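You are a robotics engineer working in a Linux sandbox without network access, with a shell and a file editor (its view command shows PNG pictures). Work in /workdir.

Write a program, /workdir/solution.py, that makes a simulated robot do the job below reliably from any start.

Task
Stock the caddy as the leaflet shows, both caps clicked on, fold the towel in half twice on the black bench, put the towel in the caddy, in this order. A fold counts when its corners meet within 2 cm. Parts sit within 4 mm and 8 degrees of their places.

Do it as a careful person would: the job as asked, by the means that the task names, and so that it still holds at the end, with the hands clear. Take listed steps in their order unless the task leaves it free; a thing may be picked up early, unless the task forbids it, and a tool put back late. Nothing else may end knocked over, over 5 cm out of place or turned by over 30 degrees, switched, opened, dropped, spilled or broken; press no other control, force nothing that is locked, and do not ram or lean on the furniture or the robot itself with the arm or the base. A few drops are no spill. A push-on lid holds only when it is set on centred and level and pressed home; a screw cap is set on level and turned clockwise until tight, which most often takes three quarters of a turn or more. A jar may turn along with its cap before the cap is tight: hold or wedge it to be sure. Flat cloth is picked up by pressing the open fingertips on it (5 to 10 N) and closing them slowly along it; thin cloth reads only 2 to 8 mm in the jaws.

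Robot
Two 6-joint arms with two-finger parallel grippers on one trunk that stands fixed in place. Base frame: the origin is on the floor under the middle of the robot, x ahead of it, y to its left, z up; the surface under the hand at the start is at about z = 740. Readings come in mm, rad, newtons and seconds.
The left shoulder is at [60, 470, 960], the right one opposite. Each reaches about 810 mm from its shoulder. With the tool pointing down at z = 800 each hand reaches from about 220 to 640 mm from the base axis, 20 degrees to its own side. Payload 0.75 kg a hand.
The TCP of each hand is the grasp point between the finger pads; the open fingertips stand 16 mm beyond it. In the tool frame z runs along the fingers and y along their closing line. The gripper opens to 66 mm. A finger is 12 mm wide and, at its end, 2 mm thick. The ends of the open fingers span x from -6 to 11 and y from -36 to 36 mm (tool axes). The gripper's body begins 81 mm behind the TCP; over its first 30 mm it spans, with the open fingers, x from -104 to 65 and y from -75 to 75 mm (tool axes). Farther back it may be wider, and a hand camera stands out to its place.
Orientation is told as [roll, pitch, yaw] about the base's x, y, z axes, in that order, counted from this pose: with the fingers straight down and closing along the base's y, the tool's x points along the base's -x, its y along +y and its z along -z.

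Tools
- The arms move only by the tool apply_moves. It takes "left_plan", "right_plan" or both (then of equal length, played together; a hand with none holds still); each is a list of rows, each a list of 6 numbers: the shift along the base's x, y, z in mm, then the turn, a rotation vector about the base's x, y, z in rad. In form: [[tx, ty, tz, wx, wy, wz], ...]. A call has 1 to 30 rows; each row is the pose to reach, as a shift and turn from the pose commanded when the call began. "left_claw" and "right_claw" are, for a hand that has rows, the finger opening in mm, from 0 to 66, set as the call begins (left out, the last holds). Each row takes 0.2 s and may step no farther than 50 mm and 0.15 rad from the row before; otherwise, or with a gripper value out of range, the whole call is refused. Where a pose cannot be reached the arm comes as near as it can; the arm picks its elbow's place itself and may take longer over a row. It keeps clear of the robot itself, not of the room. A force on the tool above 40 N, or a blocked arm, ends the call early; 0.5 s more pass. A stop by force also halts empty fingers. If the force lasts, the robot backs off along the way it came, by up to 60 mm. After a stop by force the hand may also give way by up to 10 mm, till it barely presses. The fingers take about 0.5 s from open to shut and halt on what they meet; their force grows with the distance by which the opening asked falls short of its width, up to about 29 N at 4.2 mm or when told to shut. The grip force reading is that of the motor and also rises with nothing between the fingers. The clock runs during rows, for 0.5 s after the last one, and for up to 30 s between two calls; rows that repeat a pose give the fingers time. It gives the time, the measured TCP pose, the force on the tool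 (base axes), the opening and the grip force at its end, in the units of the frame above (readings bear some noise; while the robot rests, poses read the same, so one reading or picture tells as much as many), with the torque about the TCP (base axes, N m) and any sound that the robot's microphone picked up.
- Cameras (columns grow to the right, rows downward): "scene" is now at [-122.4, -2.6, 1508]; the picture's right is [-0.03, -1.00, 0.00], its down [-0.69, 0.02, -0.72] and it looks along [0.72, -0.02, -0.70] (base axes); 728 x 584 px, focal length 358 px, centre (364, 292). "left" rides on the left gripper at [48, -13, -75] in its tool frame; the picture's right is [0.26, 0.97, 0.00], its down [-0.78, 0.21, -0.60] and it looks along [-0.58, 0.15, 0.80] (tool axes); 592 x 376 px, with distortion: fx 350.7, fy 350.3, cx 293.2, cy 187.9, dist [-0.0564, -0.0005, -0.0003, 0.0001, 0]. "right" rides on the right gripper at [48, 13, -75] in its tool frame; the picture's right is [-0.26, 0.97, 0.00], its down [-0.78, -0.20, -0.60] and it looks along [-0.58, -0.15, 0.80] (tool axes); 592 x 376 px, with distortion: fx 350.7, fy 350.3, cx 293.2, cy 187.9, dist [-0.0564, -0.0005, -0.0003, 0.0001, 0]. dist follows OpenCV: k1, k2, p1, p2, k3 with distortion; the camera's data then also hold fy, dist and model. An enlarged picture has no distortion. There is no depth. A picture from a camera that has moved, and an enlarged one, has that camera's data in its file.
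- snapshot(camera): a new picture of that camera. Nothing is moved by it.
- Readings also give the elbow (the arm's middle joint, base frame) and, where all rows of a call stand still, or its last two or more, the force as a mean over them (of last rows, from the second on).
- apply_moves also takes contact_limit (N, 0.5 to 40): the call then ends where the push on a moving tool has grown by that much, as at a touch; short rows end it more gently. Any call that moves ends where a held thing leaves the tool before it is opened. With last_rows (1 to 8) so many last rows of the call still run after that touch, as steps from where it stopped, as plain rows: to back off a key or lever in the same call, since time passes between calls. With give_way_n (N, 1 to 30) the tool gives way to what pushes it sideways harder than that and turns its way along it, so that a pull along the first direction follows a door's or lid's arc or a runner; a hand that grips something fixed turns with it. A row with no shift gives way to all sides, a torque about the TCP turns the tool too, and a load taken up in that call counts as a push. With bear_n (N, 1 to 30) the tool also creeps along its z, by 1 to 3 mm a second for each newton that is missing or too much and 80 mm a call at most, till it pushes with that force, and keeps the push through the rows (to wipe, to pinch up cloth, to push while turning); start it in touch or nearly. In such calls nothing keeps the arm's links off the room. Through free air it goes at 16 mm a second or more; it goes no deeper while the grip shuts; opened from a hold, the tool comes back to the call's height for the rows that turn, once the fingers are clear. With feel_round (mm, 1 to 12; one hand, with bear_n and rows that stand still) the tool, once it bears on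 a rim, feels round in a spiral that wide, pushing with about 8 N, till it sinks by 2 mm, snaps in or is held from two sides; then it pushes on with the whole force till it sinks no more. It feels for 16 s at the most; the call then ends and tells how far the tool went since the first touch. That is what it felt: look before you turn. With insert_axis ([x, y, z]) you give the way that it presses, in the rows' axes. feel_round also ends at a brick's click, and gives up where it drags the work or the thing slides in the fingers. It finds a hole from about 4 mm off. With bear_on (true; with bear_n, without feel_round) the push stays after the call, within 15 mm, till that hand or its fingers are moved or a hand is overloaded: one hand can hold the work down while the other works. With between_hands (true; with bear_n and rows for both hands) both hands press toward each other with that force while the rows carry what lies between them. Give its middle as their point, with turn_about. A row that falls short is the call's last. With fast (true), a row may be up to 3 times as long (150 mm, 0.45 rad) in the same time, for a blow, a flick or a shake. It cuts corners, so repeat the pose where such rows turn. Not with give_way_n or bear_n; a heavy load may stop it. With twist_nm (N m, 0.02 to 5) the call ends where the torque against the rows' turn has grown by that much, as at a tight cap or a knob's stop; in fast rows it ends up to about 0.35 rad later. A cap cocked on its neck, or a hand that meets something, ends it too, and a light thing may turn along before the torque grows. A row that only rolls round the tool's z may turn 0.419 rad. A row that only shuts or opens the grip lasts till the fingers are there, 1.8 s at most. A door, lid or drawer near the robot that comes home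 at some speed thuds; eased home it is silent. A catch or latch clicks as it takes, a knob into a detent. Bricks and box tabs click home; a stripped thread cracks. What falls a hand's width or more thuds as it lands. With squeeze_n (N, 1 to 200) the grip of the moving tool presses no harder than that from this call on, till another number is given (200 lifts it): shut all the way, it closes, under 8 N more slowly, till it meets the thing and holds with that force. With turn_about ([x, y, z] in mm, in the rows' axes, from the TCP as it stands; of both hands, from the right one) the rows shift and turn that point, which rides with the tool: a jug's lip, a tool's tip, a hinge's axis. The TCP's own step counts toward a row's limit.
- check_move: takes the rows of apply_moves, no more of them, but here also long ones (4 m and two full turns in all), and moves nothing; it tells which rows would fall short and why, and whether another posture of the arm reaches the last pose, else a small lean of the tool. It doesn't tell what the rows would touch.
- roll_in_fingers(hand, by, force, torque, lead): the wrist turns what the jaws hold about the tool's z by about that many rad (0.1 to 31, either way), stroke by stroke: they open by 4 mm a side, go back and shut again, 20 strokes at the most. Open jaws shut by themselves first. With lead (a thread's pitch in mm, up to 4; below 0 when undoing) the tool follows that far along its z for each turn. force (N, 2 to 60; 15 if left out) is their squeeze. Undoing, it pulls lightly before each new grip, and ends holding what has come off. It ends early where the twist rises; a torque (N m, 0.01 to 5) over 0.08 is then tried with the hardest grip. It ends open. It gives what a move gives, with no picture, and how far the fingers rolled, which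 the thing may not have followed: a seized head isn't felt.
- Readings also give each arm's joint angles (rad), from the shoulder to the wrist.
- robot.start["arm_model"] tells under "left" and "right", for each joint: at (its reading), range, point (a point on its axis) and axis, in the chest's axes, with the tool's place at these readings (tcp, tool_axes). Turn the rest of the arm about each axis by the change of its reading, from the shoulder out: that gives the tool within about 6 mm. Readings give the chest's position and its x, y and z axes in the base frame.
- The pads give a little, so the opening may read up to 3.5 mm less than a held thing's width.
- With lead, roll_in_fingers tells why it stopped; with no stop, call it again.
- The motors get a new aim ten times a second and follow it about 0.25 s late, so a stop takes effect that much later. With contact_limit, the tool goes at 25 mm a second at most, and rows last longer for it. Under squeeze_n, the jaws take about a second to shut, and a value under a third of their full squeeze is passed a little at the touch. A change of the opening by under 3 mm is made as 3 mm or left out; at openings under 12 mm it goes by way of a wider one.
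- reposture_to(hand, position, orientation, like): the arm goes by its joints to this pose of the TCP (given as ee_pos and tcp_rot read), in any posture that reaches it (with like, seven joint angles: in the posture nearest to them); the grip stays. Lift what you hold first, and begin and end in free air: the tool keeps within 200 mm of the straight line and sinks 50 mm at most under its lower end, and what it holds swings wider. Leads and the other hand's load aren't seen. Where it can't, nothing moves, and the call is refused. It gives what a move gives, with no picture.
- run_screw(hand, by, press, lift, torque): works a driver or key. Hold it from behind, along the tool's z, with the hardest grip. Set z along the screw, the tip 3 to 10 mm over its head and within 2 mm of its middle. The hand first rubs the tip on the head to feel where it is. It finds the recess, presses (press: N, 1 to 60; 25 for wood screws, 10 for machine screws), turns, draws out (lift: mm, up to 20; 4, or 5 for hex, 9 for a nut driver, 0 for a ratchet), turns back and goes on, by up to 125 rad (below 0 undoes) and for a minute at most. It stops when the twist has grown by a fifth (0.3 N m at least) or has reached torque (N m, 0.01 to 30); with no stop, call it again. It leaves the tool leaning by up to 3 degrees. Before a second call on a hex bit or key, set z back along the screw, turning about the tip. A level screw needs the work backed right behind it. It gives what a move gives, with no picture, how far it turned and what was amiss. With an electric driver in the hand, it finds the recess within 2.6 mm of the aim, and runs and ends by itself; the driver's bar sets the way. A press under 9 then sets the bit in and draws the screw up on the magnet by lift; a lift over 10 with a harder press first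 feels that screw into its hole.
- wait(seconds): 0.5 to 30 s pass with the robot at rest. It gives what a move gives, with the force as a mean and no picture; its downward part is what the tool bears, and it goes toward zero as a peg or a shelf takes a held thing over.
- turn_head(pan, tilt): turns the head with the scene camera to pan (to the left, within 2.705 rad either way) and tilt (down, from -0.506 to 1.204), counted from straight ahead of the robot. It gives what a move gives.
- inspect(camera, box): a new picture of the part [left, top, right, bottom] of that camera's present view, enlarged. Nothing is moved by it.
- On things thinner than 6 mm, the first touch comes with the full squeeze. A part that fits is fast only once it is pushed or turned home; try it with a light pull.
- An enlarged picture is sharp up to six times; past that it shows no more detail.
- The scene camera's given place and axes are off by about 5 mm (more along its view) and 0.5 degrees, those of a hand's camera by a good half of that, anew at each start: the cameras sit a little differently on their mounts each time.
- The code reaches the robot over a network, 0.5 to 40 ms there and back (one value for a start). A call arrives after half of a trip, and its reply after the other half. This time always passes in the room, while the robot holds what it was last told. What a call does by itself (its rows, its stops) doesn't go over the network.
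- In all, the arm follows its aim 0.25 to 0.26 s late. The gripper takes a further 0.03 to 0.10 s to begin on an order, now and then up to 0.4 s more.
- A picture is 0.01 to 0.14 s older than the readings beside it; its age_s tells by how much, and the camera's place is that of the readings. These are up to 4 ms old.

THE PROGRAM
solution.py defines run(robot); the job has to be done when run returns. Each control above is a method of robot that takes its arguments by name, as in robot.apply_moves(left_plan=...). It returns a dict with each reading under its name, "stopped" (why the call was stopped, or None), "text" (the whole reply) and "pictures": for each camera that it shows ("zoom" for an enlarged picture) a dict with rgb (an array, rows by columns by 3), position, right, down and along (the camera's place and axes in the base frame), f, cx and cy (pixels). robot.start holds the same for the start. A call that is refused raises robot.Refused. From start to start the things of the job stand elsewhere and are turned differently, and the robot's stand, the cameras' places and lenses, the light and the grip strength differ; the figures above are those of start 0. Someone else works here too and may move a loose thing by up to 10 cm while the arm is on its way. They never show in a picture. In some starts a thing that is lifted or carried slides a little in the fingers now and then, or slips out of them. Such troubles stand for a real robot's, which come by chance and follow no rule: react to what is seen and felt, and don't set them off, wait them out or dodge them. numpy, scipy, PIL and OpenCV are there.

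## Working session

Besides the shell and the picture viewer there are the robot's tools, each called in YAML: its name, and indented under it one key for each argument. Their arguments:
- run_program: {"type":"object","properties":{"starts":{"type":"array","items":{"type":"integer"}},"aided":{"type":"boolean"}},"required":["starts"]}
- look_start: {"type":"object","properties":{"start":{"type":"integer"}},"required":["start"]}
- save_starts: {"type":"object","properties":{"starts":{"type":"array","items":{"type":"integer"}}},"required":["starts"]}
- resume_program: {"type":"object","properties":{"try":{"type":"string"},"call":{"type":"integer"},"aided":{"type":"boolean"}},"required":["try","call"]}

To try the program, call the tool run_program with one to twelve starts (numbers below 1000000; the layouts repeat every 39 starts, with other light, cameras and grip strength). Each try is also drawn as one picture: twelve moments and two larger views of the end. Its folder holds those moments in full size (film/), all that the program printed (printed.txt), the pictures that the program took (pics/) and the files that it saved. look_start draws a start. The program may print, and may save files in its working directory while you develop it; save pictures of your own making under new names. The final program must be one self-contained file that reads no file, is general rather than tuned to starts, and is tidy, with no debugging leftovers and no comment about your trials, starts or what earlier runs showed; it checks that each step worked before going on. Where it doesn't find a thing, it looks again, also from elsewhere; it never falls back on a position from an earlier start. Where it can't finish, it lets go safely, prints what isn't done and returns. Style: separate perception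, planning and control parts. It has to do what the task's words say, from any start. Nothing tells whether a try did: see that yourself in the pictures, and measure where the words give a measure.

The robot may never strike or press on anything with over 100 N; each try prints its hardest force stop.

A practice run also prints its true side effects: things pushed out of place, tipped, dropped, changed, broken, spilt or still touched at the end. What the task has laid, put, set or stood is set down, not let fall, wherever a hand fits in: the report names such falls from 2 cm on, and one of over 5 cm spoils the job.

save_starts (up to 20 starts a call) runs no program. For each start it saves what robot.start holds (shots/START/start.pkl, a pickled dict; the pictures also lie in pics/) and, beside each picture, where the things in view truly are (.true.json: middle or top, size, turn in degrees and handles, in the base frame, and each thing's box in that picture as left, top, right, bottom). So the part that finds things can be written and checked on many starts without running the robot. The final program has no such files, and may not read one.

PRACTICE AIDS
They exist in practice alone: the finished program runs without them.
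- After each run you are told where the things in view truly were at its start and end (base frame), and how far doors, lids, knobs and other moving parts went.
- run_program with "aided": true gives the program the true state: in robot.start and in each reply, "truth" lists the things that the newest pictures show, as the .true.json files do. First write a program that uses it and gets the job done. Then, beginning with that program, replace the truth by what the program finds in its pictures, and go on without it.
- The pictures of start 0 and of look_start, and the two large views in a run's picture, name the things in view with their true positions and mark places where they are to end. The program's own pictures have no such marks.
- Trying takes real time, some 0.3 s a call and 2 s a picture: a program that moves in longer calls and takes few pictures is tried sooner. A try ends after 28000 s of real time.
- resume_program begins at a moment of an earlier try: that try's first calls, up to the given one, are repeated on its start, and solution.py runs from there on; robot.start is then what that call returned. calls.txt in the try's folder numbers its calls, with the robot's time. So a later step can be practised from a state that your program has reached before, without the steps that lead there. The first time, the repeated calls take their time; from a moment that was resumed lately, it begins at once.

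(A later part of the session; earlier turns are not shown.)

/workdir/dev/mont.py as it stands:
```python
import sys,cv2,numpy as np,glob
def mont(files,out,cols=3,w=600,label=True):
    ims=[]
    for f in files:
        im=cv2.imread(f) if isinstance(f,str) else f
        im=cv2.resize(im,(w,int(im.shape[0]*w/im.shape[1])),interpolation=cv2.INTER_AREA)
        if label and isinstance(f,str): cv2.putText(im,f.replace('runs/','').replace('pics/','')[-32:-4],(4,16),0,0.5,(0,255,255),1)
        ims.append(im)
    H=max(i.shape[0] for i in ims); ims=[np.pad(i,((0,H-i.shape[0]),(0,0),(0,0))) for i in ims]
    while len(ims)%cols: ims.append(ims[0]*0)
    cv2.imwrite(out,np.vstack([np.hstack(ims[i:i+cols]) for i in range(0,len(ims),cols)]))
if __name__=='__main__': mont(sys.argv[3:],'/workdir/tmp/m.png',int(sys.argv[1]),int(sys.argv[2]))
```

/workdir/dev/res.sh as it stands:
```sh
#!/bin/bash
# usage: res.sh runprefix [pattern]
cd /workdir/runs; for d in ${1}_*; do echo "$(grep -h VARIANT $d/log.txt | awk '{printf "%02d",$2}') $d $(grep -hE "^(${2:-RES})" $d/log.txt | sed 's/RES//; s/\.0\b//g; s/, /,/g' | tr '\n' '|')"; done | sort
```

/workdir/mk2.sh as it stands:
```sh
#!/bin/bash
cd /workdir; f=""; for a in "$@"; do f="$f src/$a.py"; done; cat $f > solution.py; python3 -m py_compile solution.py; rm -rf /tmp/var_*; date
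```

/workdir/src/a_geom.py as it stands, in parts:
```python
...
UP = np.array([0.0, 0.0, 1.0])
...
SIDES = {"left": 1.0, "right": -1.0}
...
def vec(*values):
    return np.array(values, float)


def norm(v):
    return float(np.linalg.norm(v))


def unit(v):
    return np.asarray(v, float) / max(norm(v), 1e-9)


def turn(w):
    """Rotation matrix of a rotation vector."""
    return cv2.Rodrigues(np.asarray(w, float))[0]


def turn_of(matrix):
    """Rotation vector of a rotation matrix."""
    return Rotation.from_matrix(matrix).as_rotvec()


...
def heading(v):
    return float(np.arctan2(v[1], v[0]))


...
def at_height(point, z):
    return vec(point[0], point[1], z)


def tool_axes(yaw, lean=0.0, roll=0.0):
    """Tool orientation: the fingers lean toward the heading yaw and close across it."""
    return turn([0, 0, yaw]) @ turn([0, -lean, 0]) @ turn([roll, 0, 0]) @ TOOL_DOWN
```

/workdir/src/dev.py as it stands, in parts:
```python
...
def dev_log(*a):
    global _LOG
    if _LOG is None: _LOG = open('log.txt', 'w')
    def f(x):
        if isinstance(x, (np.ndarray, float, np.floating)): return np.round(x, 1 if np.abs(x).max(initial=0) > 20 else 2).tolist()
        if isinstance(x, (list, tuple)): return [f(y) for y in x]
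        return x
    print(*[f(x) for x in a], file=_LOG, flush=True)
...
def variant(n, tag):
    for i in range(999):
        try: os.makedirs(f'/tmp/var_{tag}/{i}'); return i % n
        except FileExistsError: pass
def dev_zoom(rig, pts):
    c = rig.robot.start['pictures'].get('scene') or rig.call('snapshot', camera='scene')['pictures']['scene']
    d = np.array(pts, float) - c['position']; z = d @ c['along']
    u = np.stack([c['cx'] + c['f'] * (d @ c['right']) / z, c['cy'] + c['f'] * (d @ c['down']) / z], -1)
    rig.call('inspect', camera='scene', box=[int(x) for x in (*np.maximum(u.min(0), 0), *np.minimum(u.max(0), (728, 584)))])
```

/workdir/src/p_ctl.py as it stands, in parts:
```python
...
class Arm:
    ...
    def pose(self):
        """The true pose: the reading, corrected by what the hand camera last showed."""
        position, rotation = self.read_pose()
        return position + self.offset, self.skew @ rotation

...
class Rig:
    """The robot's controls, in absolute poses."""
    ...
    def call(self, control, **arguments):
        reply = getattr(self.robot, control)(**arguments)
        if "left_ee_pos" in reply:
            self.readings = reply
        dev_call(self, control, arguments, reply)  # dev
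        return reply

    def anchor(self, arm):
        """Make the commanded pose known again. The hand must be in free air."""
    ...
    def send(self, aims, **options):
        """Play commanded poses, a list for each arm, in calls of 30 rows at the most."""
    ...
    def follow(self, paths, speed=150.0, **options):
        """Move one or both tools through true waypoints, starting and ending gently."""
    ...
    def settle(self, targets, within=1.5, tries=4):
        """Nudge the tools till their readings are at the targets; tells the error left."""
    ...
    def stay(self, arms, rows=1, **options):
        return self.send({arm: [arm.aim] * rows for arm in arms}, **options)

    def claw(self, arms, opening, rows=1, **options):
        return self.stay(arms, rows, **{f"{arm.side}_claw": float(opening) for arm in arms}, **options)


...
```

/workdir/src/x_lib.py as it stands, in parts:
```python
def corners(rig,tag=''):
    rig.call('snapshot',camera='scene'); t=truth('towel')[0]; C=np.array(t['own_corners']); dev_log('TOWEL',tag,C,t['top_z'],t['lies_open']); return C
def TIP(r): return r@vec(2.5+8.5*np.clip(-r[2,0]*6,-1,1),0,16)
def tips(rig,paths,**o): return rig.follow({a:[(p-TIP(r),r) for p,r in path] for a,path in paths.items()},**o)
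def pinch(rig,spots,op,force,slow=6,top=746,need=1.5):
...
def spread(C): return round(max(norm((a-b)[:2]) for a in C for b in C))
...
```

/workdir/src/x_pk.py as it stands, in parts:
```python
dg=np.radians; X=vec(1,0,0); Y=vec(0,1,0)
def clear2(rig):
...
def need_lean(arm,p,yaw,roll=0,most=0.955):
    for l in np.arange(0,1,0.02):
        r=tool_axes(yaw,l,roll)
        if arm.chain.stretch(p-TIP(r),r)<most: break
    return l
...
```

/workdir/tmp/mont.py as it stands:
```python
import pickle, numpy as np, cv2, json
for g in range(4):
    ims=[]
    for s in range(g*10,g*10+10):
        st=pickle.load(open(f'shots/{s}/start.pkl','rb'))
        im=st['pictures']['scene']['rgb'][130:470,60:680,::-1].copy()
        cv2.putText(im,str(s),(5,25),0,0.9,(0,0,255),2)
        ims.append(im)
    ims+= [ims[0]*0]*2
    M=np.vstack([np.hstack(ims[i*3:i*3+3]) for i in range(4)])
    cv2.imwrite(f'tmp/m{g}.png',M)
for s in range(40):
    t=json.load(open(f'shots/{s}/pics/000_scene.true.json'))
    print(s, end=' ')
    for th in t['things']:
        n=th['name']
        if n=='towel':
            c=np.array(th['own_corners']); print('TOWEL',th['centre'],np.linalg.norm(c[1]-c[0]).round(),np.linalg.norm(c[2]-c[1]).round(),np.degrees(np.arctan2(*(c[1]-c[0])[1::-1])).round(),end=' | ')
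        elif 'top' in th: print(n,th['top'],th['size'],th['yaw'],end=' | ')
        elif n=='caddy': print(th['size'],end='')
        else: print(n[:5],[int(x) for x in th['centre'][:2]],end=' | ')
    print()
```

run_program:
  starts: [23,140,179,218]
  aided: true

```text
start 23: the program ran to its end; ended at 82 s after 47 calls; force stops 0; side effects: none; picture: runs/019_start23/film.png
truly, at the start (base frame, mm): round brush middle [291.0, 258.0, 768.0], turned -108.0 degrees; red tape roll middle [744.0, 230.0, 749.0], turned -55.0 degrees; blue tape roll middle [450.0, 245.0, 749.0], turned 56.0 degrees; waste bag roll middle [440.0, 438.0, 770.0], turned -33.0 degrees; peg cap middle [629.0, 247.0, 748.0], turned -99.0 degrees; peg cap middle [562.0, 209.0, 748.0], turned -4.0 degrees; towel middle [432.0, -39.0, 743.0], its own corners [[295.0, 180.0, 743.0], [267.0, -221.0, 743.0], [563.0, -251.0, 743.0], [590.0, 150.0, 743.0]], 100% lying open; black bench top [564.0, -30.0, 740.0], turned 0.0 degrees; caddy top [410.0, -375.0, 744.0], turned -90.0 degrees; caddy middle [448.0, -375.0, 790.0], turned -90.0 degrees
truly, at the end (base frame, mm): round brush middle [283.0, 244.0, 768.0], turned -101.0 degrees; red tape roll middle [744.0, 230.0, 749.0], turned -55.0 degrees; blue tape roll middle [403.0, 493.0, 749.0], turned 58.0 degrees; waste bag roll middle [440.0, 438.0, 770.0], turned -33.0 degrees; peg cap middle [629.0, 247.0, 748.0], turned -99.0 degrees; peg cap middle [562.0, 209.0, 748.0], turned -4.0 degrees; towel middle [423.0, 32.0, 753.0], its own corners [[485.0, -61.0, 761.0], [483.0, -55.0, 743.0], [496.0, -64.0, 748.0], [490.0, -72.0, 754.0]], 29% lying open; black bench top [564.0, -30.0, 740.0], turned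 0.0 degrees; caddy top [410.0, -375.0, 744.0], turned -90.0 degrees; caddy middle [448.0, -375.0, 790.0], turned -90.0 degrees; leaflet middle [750.0, -371.0, 873.0], turned -83.0 degrees

start 140: the program ran to its end; ended at 80 s after 47 calls; force stops 0; side effects: none; picture: runs/019_start140/film.png
truly, at the start (base frame, mm): round brush middle [291.0, 258.0, 768.0], turned -108.0 degrees; red tape roll middle [744.0, 230.0, 749.0], turned -55.0 degrees; blue tape roll middle [450.0, 245.0, 749.0], turned 56.0 degrees; waste bag roll middle [440.0, 438.0, 770.0], turned -33.0 degrees; peg cap middle [629.0, 247.0, 748.0], turned -99.0 degrees; peg cap middle [562.0, 209.0, 748.0], turned -4.0 degrees; towel middle [432.0, -39.0, 743.0], its own corners [[295.0, 180.0, 743.0], [267.0, -221.0, 743.0], [563.0, -251.0, 743.0], [590.0, 150.0, 743.0]], 100% lying open; black bench top [564.0, -30.0, 740.0], turned 0.0 degrees; caddy top [410.0, -375.0, 744.0], turned -90.0 degrees; caddy middle [448.0, -375.0, 790.0], turned -90.0 degrees
truly, at the end (base frame, mm): round brush middle [289.0, 255.0, 768.0], turned -107.0 degrees; red tape roll middle [744.0, 230.0, 749.0], turned -55.0 degrees; blue tape roll middle [400.0, 492.0, 749.0], turned 58.0 degrees; waste bag roll middle [440.0, 438.0, 770.0], turned -33.0 degrees; peg cap middle [629.0, 247.0, 748.0], turned -99.0 degrees; peg cap middle [562.0, 209.0, 748.0], turned -4.0 degrees; towel middle [428.0, 33.0, 752.0], its own corners [[485.0, -66.0, 763.0], [482.0, -57.0, 743.0], [491.0, -66.0, 748.0], [490.0, -77.0, 754.0]], 29% lying open; black bench top [564.0, -30.0, 740.0], turned 0.0 degrees; caddy top [410.0, -375.0, 744.0], turned -90.0 degrees; caddy middle [448.0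, -375.0, 790.0], turned -90.0 degrees; leaflet middle [750.0, -371.0, 873.0], turned -83.0 degrees

start 179: the program ran to its end; ended at 87 s after 48 calls; force stops 0; side effects: none; picture: runs/019_start179/film.png
truly, at the start (base frame, mm): round brush middle [291.0, 258.0, 768.0], turned -108.0 degrees; red tape roll middle [744.0, 230.0, 749.0], turned -55.0 degrees; blue tape roll middle [450.0, 245.0, 749.0], turned 56.0 degrees; waste bag roll middle [440.0, 438.0, 770.0], turned -33.0 degrees; peg cap middle [629.0, 247.0, 748.0], turned -99.0 degrees; peg cap middle [562.0, 209.0, 748.0], turned -4.0 degrees; towel middle [432.0, -39.0, 743.0], its own corners [[295.0, 180.0, 743.0], [267.0, -221.0, 743.0], [563.0, -251.0, 743.0], [590.0, 150.0, 743.0]], 100% lying open; black bench top [564.0, -30.0, 740.0], turned 0.0 degrees; caddy top [410.0, -375.0, 744.0], turned -90.0 degrees; caddy middle [448.0, -375.0, 790.0], turned -90.0 degrees
truly, at the end (base frame, mm): round brush middle [272.0, 238.0, 768.0], turned -108.0 degrees; red tape roll middle [744.0, 230.0, 749.0], turned -55.0 degrees; blue tape roll middle [401.0, 490.0, 749.0], turned 56.0 degrees; waste bag roll middle [440.0, 438.0, 770.0], turned -33.0 degrees; peg cap middle [629.0, 247.0, 748.0], turned -99.0 degrees; peg cap middle [562.0, 209.0, 748.0], turned -4.0 degrees; towel middle [430.0, 35.0, 752.0], its own corners [[484.0, -62.0, 762.0], [486.0, -53.0, 743.0], [501.0, -64.0, 746.0], [492.0, -75.0, 754.0]], 28% lying open; black bench top [564.0, -30.0, 740.0], turned 0.0 degrees; caddy top [410.0, -375.0, 744.0], turned -90.0 degrees; caddy middle [448.0, -375.0, 790.0], turned -90.0 degrees; leaflet middle [750.0, -371.0, 873.0], turned -83.0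 degrees

start 218: the program ran to its end; ended at 85 s after 47 calls; force stops 0; side effects: none; picture: runs/019_start218/film.png
truly, at the start (base frame, mm): round brush middle [291.0, 258.0, 768.0], turned -108.0 degrees; red tape roll middle [744.0, 230.0, 749.0], turned -55.0 degrees; blue tape roll middle [450.0, 245.0, 749.0], turned 56.0 degrees; waste bag roll middle [440.0, 438.0, 770.0], turned -33.0 degrees; peg cap middle [629.0, 247.0, 748.0], turned -99.0 degrees; peg cap middle [562.0, 209.0, 748.0], turned -4.0 degrees; towel middle [432.0, -39.0, 743.0], its own corners [[295.0, 180.0, 743.0], [267.0, -221.0, 743.0], [563.0, -251.0, 743.0], [590.0, 150.0, 743.0]], 100% lying open; black bench top [564.0, -30.0, 740.0], turned 0.0 degrees; caddy top [410.0, -375.0, 744.0], turned -90.0 degrees; caddy middle [448.0, -375.0, 790.0], turned -90.0 degrees
truly, at the end (base frame, mm): round brush middle [284.0, 250.0, 768.0], turned -105.0 degrees; red tape roll middle [744.0, 230.0, 749.0], turned -55.0 degrees; blue tape roll middle [403.0, 492.0, 749.0], turned 59.0 degrees; waste bag roll middle [440.0, 438.0, 770.0], turned -33.0 degrees; peg cap middle [629.0, 247.0, 748.0], turned -99.0 degrees; peg cap middle [562.0, 209.0, 748.0], turned -4.0 degrees; towel middle [429.0, 27.0, 753.0], its own corners [[482.0, -67.0, 763.0], [483.0, -70.0, 743.0], [493.0, -81.0, 748.0], [487.0, -77.0, 756.0]], 28% lying open; black bench top [564.0, -30.0, 740.0], turned 0.0 degrees; caddy top [410.0, -375.0, 744.0], turned -90.0 degrees; caddy middle [448.0, -375.0, 790.0], turned -90.0 degrees; leaflet middle [750.0, -371.0, 873.0], turned -83.0 degrees
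```

```bash
cd /workdir; dev/res.sh 019; cd runs; tail -qn1 019*/calls.txt | cut -c1-100; python3 ../dev/mont.py 4 400 $(for s in 019*; do ls $s/p/*zoom.png | tail -1; done)
```

```text
00 019_start140  [25,10,12,55,90]| pinch [[4,-3,-8],[-1,2,-11]] [[2,-2,-2],[2,1,-0]] op [4.8,3.8]| F1 [8,-13] [9,-8] at [478,332,743] [483,-70,743]| pinch [[-0,-1,-14]] [[6,-9,1]] op [6.3]| F2 0.28 22 [[3,-9],[9,-9],[8,-20]] at [482,-57,743]|
01 019_start218  [25,20,12,40,90]| pinch [[2,-2,-8],[1,0,-11]] [[-1,-1,-1],[2,3,0]] op [4,4]| F1 [5,-14] [11,-10] at [480,334,743] [482,-68,743]| pinch [[0,-1,-14]] [[6,-9,1]] op [6.4]| F2 0.34 18 [[-1,3],[10,-11],[4,-7]] at [483,-70,743]|
02 019_start179  [30,15,6,55,70]| pinch [[2,-1,-8],[1,-1,-10]] [[0,-2,-1],[2,0,-0]] op [4.9,4.1]| F1 [7,-11] [13,-11] at [484,331,743] [482,-67,743]| pinch [[0,-1,-14]] [[3,-8,1]] op [6.4]| F2 0.28 23 [[-2,-9],[15,-11],[6,-22]] at [486,-53,743]|
03 019_start23  [25,25,12,70,70]| pinch [[3,-2,-8],[1,1,-11]] [[-1,-3,-2],[-0,3,-0]] op [3.8,3.8]| F1 [8,-11] [13,-9] at [477,332,743] [480,-68,743]| pinch [[1,-1,-14]] [[1,-7,1]] op [6.6]| F2 0.2 18 [[2,-6],[13,-9],[7,-17]] at [483,-55,743]|
47 80.1 s inspect
48 86.6 s inspect
47 84.8 s inspect
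47 81.9 s inspect
```

View /workdir/tmp/m.png

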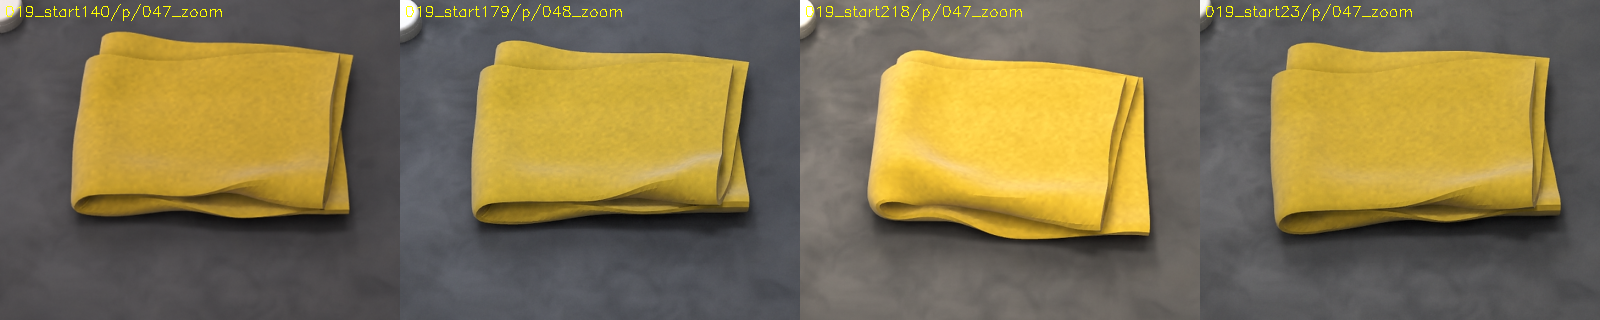

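```bash
cd /workdir/runs; for s in 140 218 179 23; do grep -E "^(TOWEL hang)" 019_start$s/log.txt | sed 's/\.0\b//g; s/, /,/g'; done; cd ..; cat > src/x_b.py <<'E'
def flap_grip(rig,arm,edge,inward,op,reach,rho,force,sweep=1.0,rho2=None,top=762,end=22,steps=4):
    """outer finger on the bench outside the edge; inner finger stays while the outer sweeps in"""
    y=heading(inward)-np.pi/2
    if np.cos(y-heading(edge-arm.chain.shoulder))<0: y+=np.pi
    ax=np.cross(inward,UP); rot=lambda a:turn(ax*dg(a))@tool_axes(y)
    r=rot(rho); half=lambda r,o:r[:,1]*np.sign(r[:,1]@inward)*o/2
    outer=at_height(edge+inward*(reach-op*np.cos(dg(rho))),740); G=outer+half(r,op)-TIP(r)
    rig.follow({arm:[(G+70*UP,r),(G+26*UP,r)]},**{arm.side+'_claw':op},speed=200); rig.settle({arm:(G+26*UP,r)})
    rig.follow({arm:[(G,r)]},speed=60); rig.stay([arm],5,bear_n=force,insert_axis=[0,0,-1]); T=arm.pose()[0]; rig.call('snapshot',camera=arm.side)
    rho2=rho if rho2 is None else rho2; o0=op
    for k in range(1,steps+1):
        o=op+(end-op)*k/steps; r2=rot(rho+(rho2-rho)*k/steps)
        shift=(half(r,o0)-half(r2,o))*sweep+TIP(r)-TIP(r2); shift[2]=0; w=turn(turn_of(r2@r.T))
        p,q=arm.aim; rig.send({arm:[(p+shift,w@q)]*2},bear_n=force,insert_axis=[0,0,-1],**{arm.side+'_claw':o}); r,o0=r2,o
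    rig.claw([arm],0,2,bear_n=force,insert_axis=[0,0,-1]); P=arm.pose()[0]; rig.call('snapshot',camera=arm.side)
    dev_log('RES grip',(T-G).round(),(P-T).round(),'op',arm.opening)
    return r
def run(robot):
    rig=Rig(robot); v=variant(99,'f'); dev_log('VARIANT',v); R=rig.right; rig.anchor(R)
    where,op,reach,rho,force,sweep,rho2=V=VARS[v]; dev_log('RES',V)
    H=corners(rig); K=H[1]; n=vec(0,1,0)
    edge,inw={'open':(at_height(K,740)-X*55-Y*8,Y),'c1':(vec(345,K[1]+100,740),X),'c2':(vec(K[0]-60,K[1]+192,740),-Y)}[where]
    r=flap_grip(rig,R,edge,inw,op,reach,rho,force,sweep,rho2); Q=corners(rig); dev_log('RES held',(Q-H).round())
    p=R.pose()[0]; box=[[300,170,740],[300,-140,740],[540,170,900],[540,-140,900]]
    rig.follow({R:[(p+inw*20+70*UP,r)]},speed=60); dev_zoom(rig,box); rig.anchor(R)
    rig.follow({R:[(p+inw*60+150*UP,r),(p+inw*70+215*UP-X*30,r)]},speed=80); Q=corners(rig); dev_log('RES hang',R.opening,(Q-R.pose()[0]).round()); dev_zoom(rig,[[300,170,740],[300,-140,740],[540,170,990],[540,-140,990]])
    L=190 if where!='c1' else 140; e=p-inw*20+4*UP
    rig.follow({R:[(e+inw*L*(1-t)+UP*(L+15)*(1-t)**1.25-X*30*(1-t),r) for t in np.linspace(.05,1,12)]},speed=80)
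    rig.claw([R],40,2); p=R.pose()[0]; rig.follow({R:[(p-inw*30+5*UP,r),(p-inw*50+80*UP,r),(vec(330,-350,950),r)]},speed=100)
    H=corners(rig); dev_log('RES back',spread(H),(H-H[1])[[0,2,3]].round()); dev_zoom(rig,[[300,170,740],[300,-140,740],[540,170,760],[540,-140,760]])
VARS=[('open',66,54,15,20,1,15),('open',66,50,20,12,1,40),('open',66,54,12,12,1.3,25)]
E
./mk2.sh a_geom dev k_kin p_ctl x_lib x_pk x_b
```

```text
TOWEL hang [[533,332,774],[524,-68,766],[547,-77,775],[541,321,773]] 918 0.14
TOWEL hang [[532,334,774],[518,-67,767],[528,-76,766],[537,323,773]] 919 0.1
TOWEL hang [[531,334,770],[517,-67,760],[525,-75,759],[536,323,770]] 913 0.14
TOWEL hang [[531,333,773],[516,-68,766],[526,-76,766],[536,323,772]] 918 0.11
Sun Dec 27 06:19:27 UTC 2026
```

resume_program:
  try: "019_start23"
  call: 47
  aided: true

```text
start 23: the program ran to its end; ended at 114 s after 29 calls; force stops 0; side effects: none; picture: runs/020_start23/film.png
truly, at the start (base frame, mm): round brush middle [291.0, 258.0, 768.0], turned -108.0 degrees; red tape roll middle [744.0, 230.0, 749.0], turned -55.0 degrees; blue tape roll middle [450.0, 245.0, 749.0], turned 56.0 degrees; waste bag roll middle [440.0, 438.0, 770.0], turned -33.0 degrees; peg cap middle [629.0, 247.0, 748.0], turned -99.0 degrees; peg cap middle [562.0, 209.0, 748.0], turned -4.0 degrees; towel middle [432.0, -39.0, 743.0], its own corners [[295.0, 180.0, 743.0], [267.0, -221.0, 743.0], [563.0, -251.0, 743.0], [590.0, 150.0, 743.0]], 100% lying open; black bench top [564.0, -30.0, 740.0], turned 0.0 degrees; caddy top [410.0, -375.0, 744.0], turned -90.0 degrees; caddy middle [448.0, -375.0, 790.0], turned -90.0 degrees
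truly, at the end (base frame, mm): round brush middle [283.0, 244.0, 768.0], turned -101.0 degrees; red tape roll middle [744.0, 230.0, 749.0], turned -55.0 degrees; blue tape roll middle [403.0, 493.0, 749.0], turned 58.0 degrees; waste bag roll middle [440.0, 438.0, 770.0], turned -33.0 degrees; peg cap middle [629.0, 247.0, 748.0], turned -99.0 degrees; peg cap middle [562.0, 209.0, 748.0], turned -4.0 degrees; towel middle [425.0, -3.0, 756.0], its own corners [[499.0, -81.0, 768.0], [480.0, -81.0, 752.0], [495.0, -88.0, 743.0], [501.0, -96.0, 759.0]], 25% lying open; black bench top [564.0, -30.0, 740.0], turned 0.0 degrees; caddy top [410.0, -375.0, 744.0], turned -90.0 degrees; caddy middle [448.0, -375.0, 790.0], turned -90.0 degrees; leaflet middle [750.0, -371.0, 873.0], turned -83.0 degrees
```

```bash
cd /workdir; dev/res.sh 020; cd runs; python3 ../dev/mont.py 3 500 $(ls 020*/p/*.png | grep -v scene)
```

```text
00 020_start23  ['open',66,54,15,20,1,15]| grip [-0,-1,0] [13,24,-2] op 11.2| held [[12,34,36],[0,9,3],[-4,4,-5],[8,13,28]]| hang 9.8 [[53,28,28],[19,-31,-24],[35,-36,-29],[53,-36,13]]| back 26 [[19,0,16],[15,-7,-9],[21,-15,7]]|
```

View /workdir/tmp/m.png

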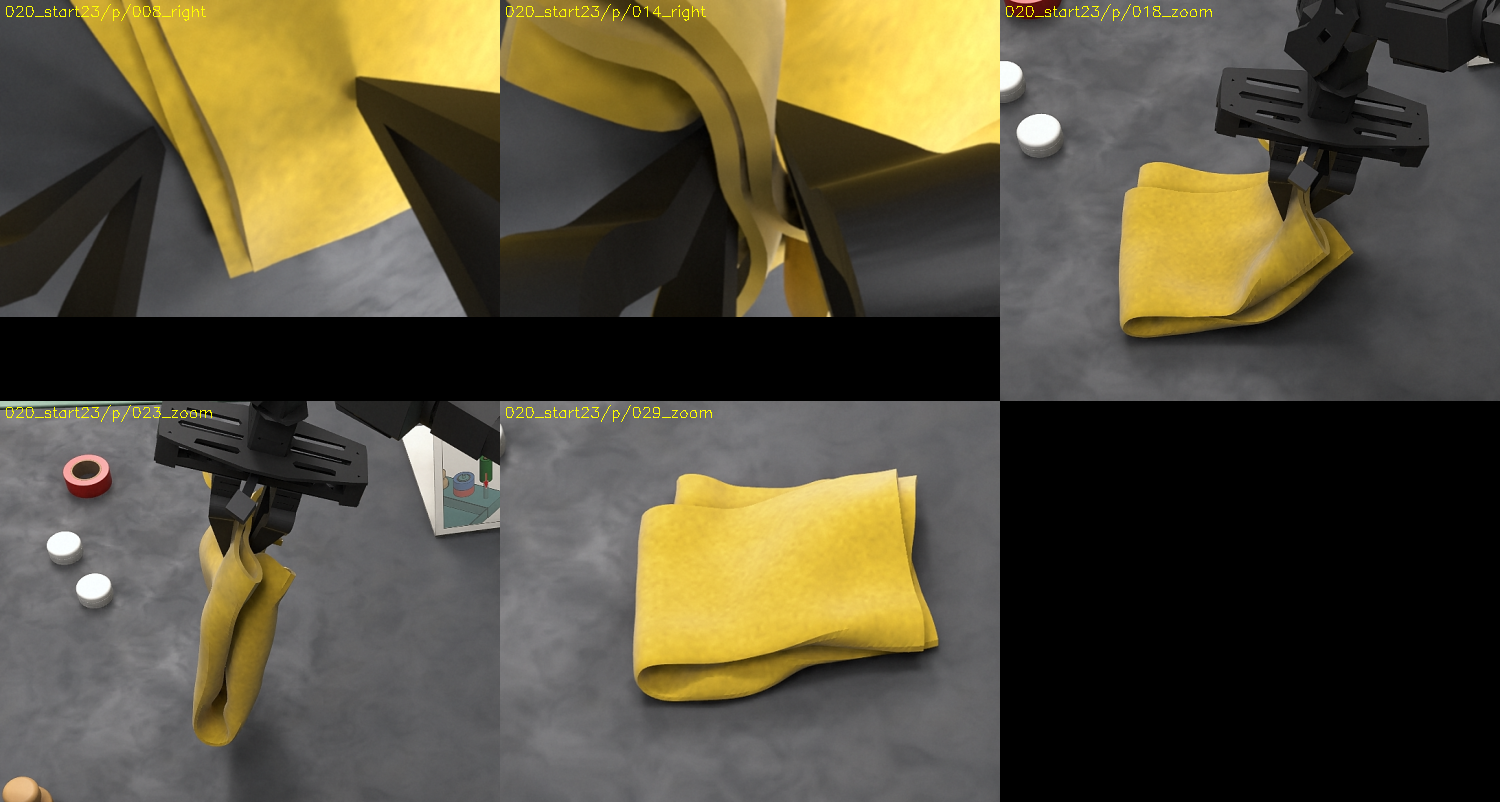

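```bash
cd /workdir
cat > src/x_c.py <<'E'
def flap_grip(rig,arm,edge,inward,op,reach,rho,force,sweep=1.0,rho2=None,end=22,steps=4,squeeze=200,pics=False):
    y=heading(inward)-np.pi/2
    if np.cos(y-heading(edge-arm.chain.shoulder))<0: y+=np.pi
    ax=np.cross(inward,UP); rot=lambda a:turn(ax*dg(a))@tool_axes(y)
    r=rot(rho); half=lambda r,o:r[:,1]*np.sign(r[:,1]@inward)*o/2
    outer=at_height(edge+inward*(reach-op*np.cos(dg(rho))),740); G=outer+half(r,op)-TIP(r)
    rig.follow({arm:[(G+70*UP,r),(G+26*UP,r)]},**{arm.side+'_claw':op},speed=240); rig.settle({arm:(G+26*UP,r)})
    rig.follow({arm:[(G,r)]},speed=60); rig.stay([arm],4,bear_n=force,insert_axis=[0,0,-1]); T=arm.pose()[0]
    rho2=rho if rho2 is None else rho2; o0=op
    for k in range(1,steps+1):
        o=op+(end-op)*k/steps; r2=rot(rho+(rho2-rho)*k/steps)
        shift=(half(r,o0)-half(r2,o))*sweep+TIP(r)-TIP(r2); shift[2]=0; w=turn(turn_of(r2@r.T))
        p,q=arm.aim; rig.send({arm:[(p+shift,w@q)]},bear_n=force,insert_axis=[0,0,-1],**{arm.side+'_claw':o}); r,o0=r2,o
    rig.claw([arm],0,2,bear_n=force,insert_axis=[0,0,-1],squeeze_n=squeeze); P=arm.pose()[0]
    if pics: rig.call('snapshot',camera=arm.side)
    dev_log('RES g',(T-G).round(),(P-T).round(),'op',arm.opening)
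    return r
def fold1(rig,y0,t0,t1,top,drag,sweep,xc=370):
    A=list(rig.arms.values()); L,R=rig.left,rig.right; sg={L:1,R:-1}
    rig.follow({a:[(vec(380,SIDES[a.side]*300,930),tool_axes(0))] for a in A},speed=240)
    C=corners(rig); mid={L:(C[0]+C[3])/2,R:(C[1]+C[2])/2}; n=unit(mid[L]-mid[R]); yaw=heading(n)-np.pi/2
    S={a:(mid[a]-sg[a]*n*16,tool_axes(yaw-sg[a]*np.pi/2)) for a in A}
    if not pinch(rig,S,54,9): return
    w=norm(S[L][0]-S[R][0])/2; paths={}
    for a in A:
        e=vec(xc+drag,y0+sg[a]*w,0); r=turn([0,-dg(t0),0])@tool_axes(-sg[a]*np.pi/2); P=[(at_height(S[a][0],900),S[a][1])]
        for t in np.linspace(0,1,12): P.append((at_height(e+X*155*(1-t),740+top+145*(1-t)**1.25),turn([0,-dg(t1)*t,0])@r))
        paths[a]=P+[(P[-1][0]-X*(drag+.1),P[-1][1])]
    tips(rig,{a:P[:2] for a,P in paths.items()},speed=120); tips(rig,{a:P[2:] for a,P in paths.items()},speed=80)
    C=corners(rig); dev_log('RES F1a',(C[3]-C[0])[:2],(C[2]-C[1])[:2])
    rig.claw(A,24,2); rig.follow({a:[(a.pose()[0]-X*sweep,a.pose()[1]),(a.pose()[0]-X*(sweep+5)+60*UP,a.pose()[1]),(vec(380,SIDES[a.side]*380,930),tool_axes(0))] for a in A},speed=120)
    C=corners(rig); dev_zoom(rig,[[300,y0+240,740],[300,y0-240,740],[540,y0+240,760],[540,y0-240,760]])
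    dev_log('RES F1',(C[3]-C[0])[:2],(C[2]-C[1])[:2],'at',C[1][:2]); return C
def fold2(rig,C,op,reach,inset,rho,force,sweep,back,rise=80,end=12):
    L=rig.left; n=unit(C[0]+C[3]-C[1]-C[2]); d=np.cross(UP,n); y=heading(n)-np.pi/2
    e=(C[0]+C[3])/2+d*inset; t=(C[1]+C[2])/2+d*inset
    r=flap_grip(rig,L,e,-n,op,reach,rho,force,sweep,end=14,steps=3)
    p=L.pose()[0]+TIP(r); rig.follow({L:[(L.pose()[0]+25*UP-8*n,r)]},speed=60); rig.anchor(L)
    E=at_height(t+n*(reach+back),758+end); P=[]; lean=need_lean(L,E,y); r2=tool_axes(y,lean)
    for s in np.linspace(.07,1,20):
        q=p+(E-p)*s; q[2]=np.interp(s,[0,.2,.5,.88,1],[p[2],750+rise,750+rise,758+end+4,758+end]); P.append((q,turn(s*turn_of(r2@r.T))@r))
    tips(rig,{L:P},speed=100); rig.claw([L],30,2)
    p,r=L.pose(); rig.follow({L:[(p-n*30,r),(p-n*30+60*UP,r),(vec(330,420,980),tool_axes(0))]},speed=120)
    H=corners(rig); m=H.mean(0); dev_zoom(rig,[m+[-190,240,-20],m+[-190,-40,-20],m+[40,240,20],m+[40,-40,20]])
    dev_log('RES F2',spread(H),(H-H[1])[[0,2,3],:2],'mv',(H[1]-C[1])[:2]); return H,n
def stow(rig,H,n,c,inset,op,reach,rho,force,sweep,rho2,squeeze):
    R=rig.right; d=np.cross(UP,n); K=at_height(H.mean(0),740); K=K+n*min((H-K)@n)*.6
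    r=flap_grip(rig,R,K+d*inset,n,op,reach,rho,force,sweep,rho2,squeeze=squeeze,pics=True); p=R.pose()[0]+TIP(r)
    tips(rig,{R:[(p+n*10+40*UP,r)]},speed=60); rig.anchor(R)
    r2=turn([0,-dg(min(rho2,25)),0])@tool_axes(-np.pi/2); E=c+[-92+reach,inset-72,14]
    P=[(E+X*135*(1-t)+UP*165*(1-t)**1.25,r2) for t in np.linspace(0,1,12)]
    tips(rig,{R:[(p+n*45+120*UP,r),(p+n*50+220*UP-X*30,r),(P[0][0]+55*UP-X*10,r2)]},speed=110)
    Q=corners(rig); dev_log('RES hang',R.opening,(Q[:,2]-R.pose()[0][2]).round()); dev_zoom(rig,[c+[-120,150,0],c+[-120,-150,0],c+[200,150,300],c+[200,-150,300]])
    tips(rig,{R:P},speed=80); rig.claw([R],40,2); p=R.pose()[0]
    rig.follow({R:[(p-X*20+8*UP,r2),(p-X*25+80*UP,r2),(vec(300,-150,1000),tool_axes(0))]},speed=120); H=corners(rig)
    dev_log('RES tray',spread(H),(H-c).round()); dev_zoom(rig,[c+[-130,130,0],c+[-130,-130,0],c+[200,130,100],c+[200,-130,100]])
def run(robot):
    rig=Rig(robot); v=variant(12,'f'); dev_log('VARIANT',v)
    for a in rig.arms.values(): rig.anchor(a)
    F1=[(25,20,12,0,40),(25,10,6,20,40),(25,0,8,20,5),(25,20,6,30,25)][v%4]
    F2=[(60,46,45,6,10,1,20),(60,46,45,12,8,1,20),(50,38,45,12,8,1,20)][v%3]
    ST=[(55,66,54,15,20,1,15,200),(55,66,54,15,10,1,15,200),(35,66,54,15,10,1,25,200),(55,66,50,25,10,1,25,200),(55,56,44,18,10,1,25,200),(55,66,54,12,6,1,25,10),(55,66,54,15,12,0,15,10),(35,66,54,15,12,1.6,25,10),(55,66,46,20,12,1,40,200),(40,50,38,22,12,1,30,10)][v]
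    dev_log('RES',F1,F2,ST)
    clear2(rig); C=fold1(rig,125,*F1)
    if C is None: return
    H,n=fold2(rig,C,*F2); stow(rig,H,n,vec(410,-375,744),*ST)
E
./mk2.sh a_geom dev k_kin p_ctl x_lib x_pk x_c
```

```text
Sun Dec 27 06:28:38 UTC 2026
```

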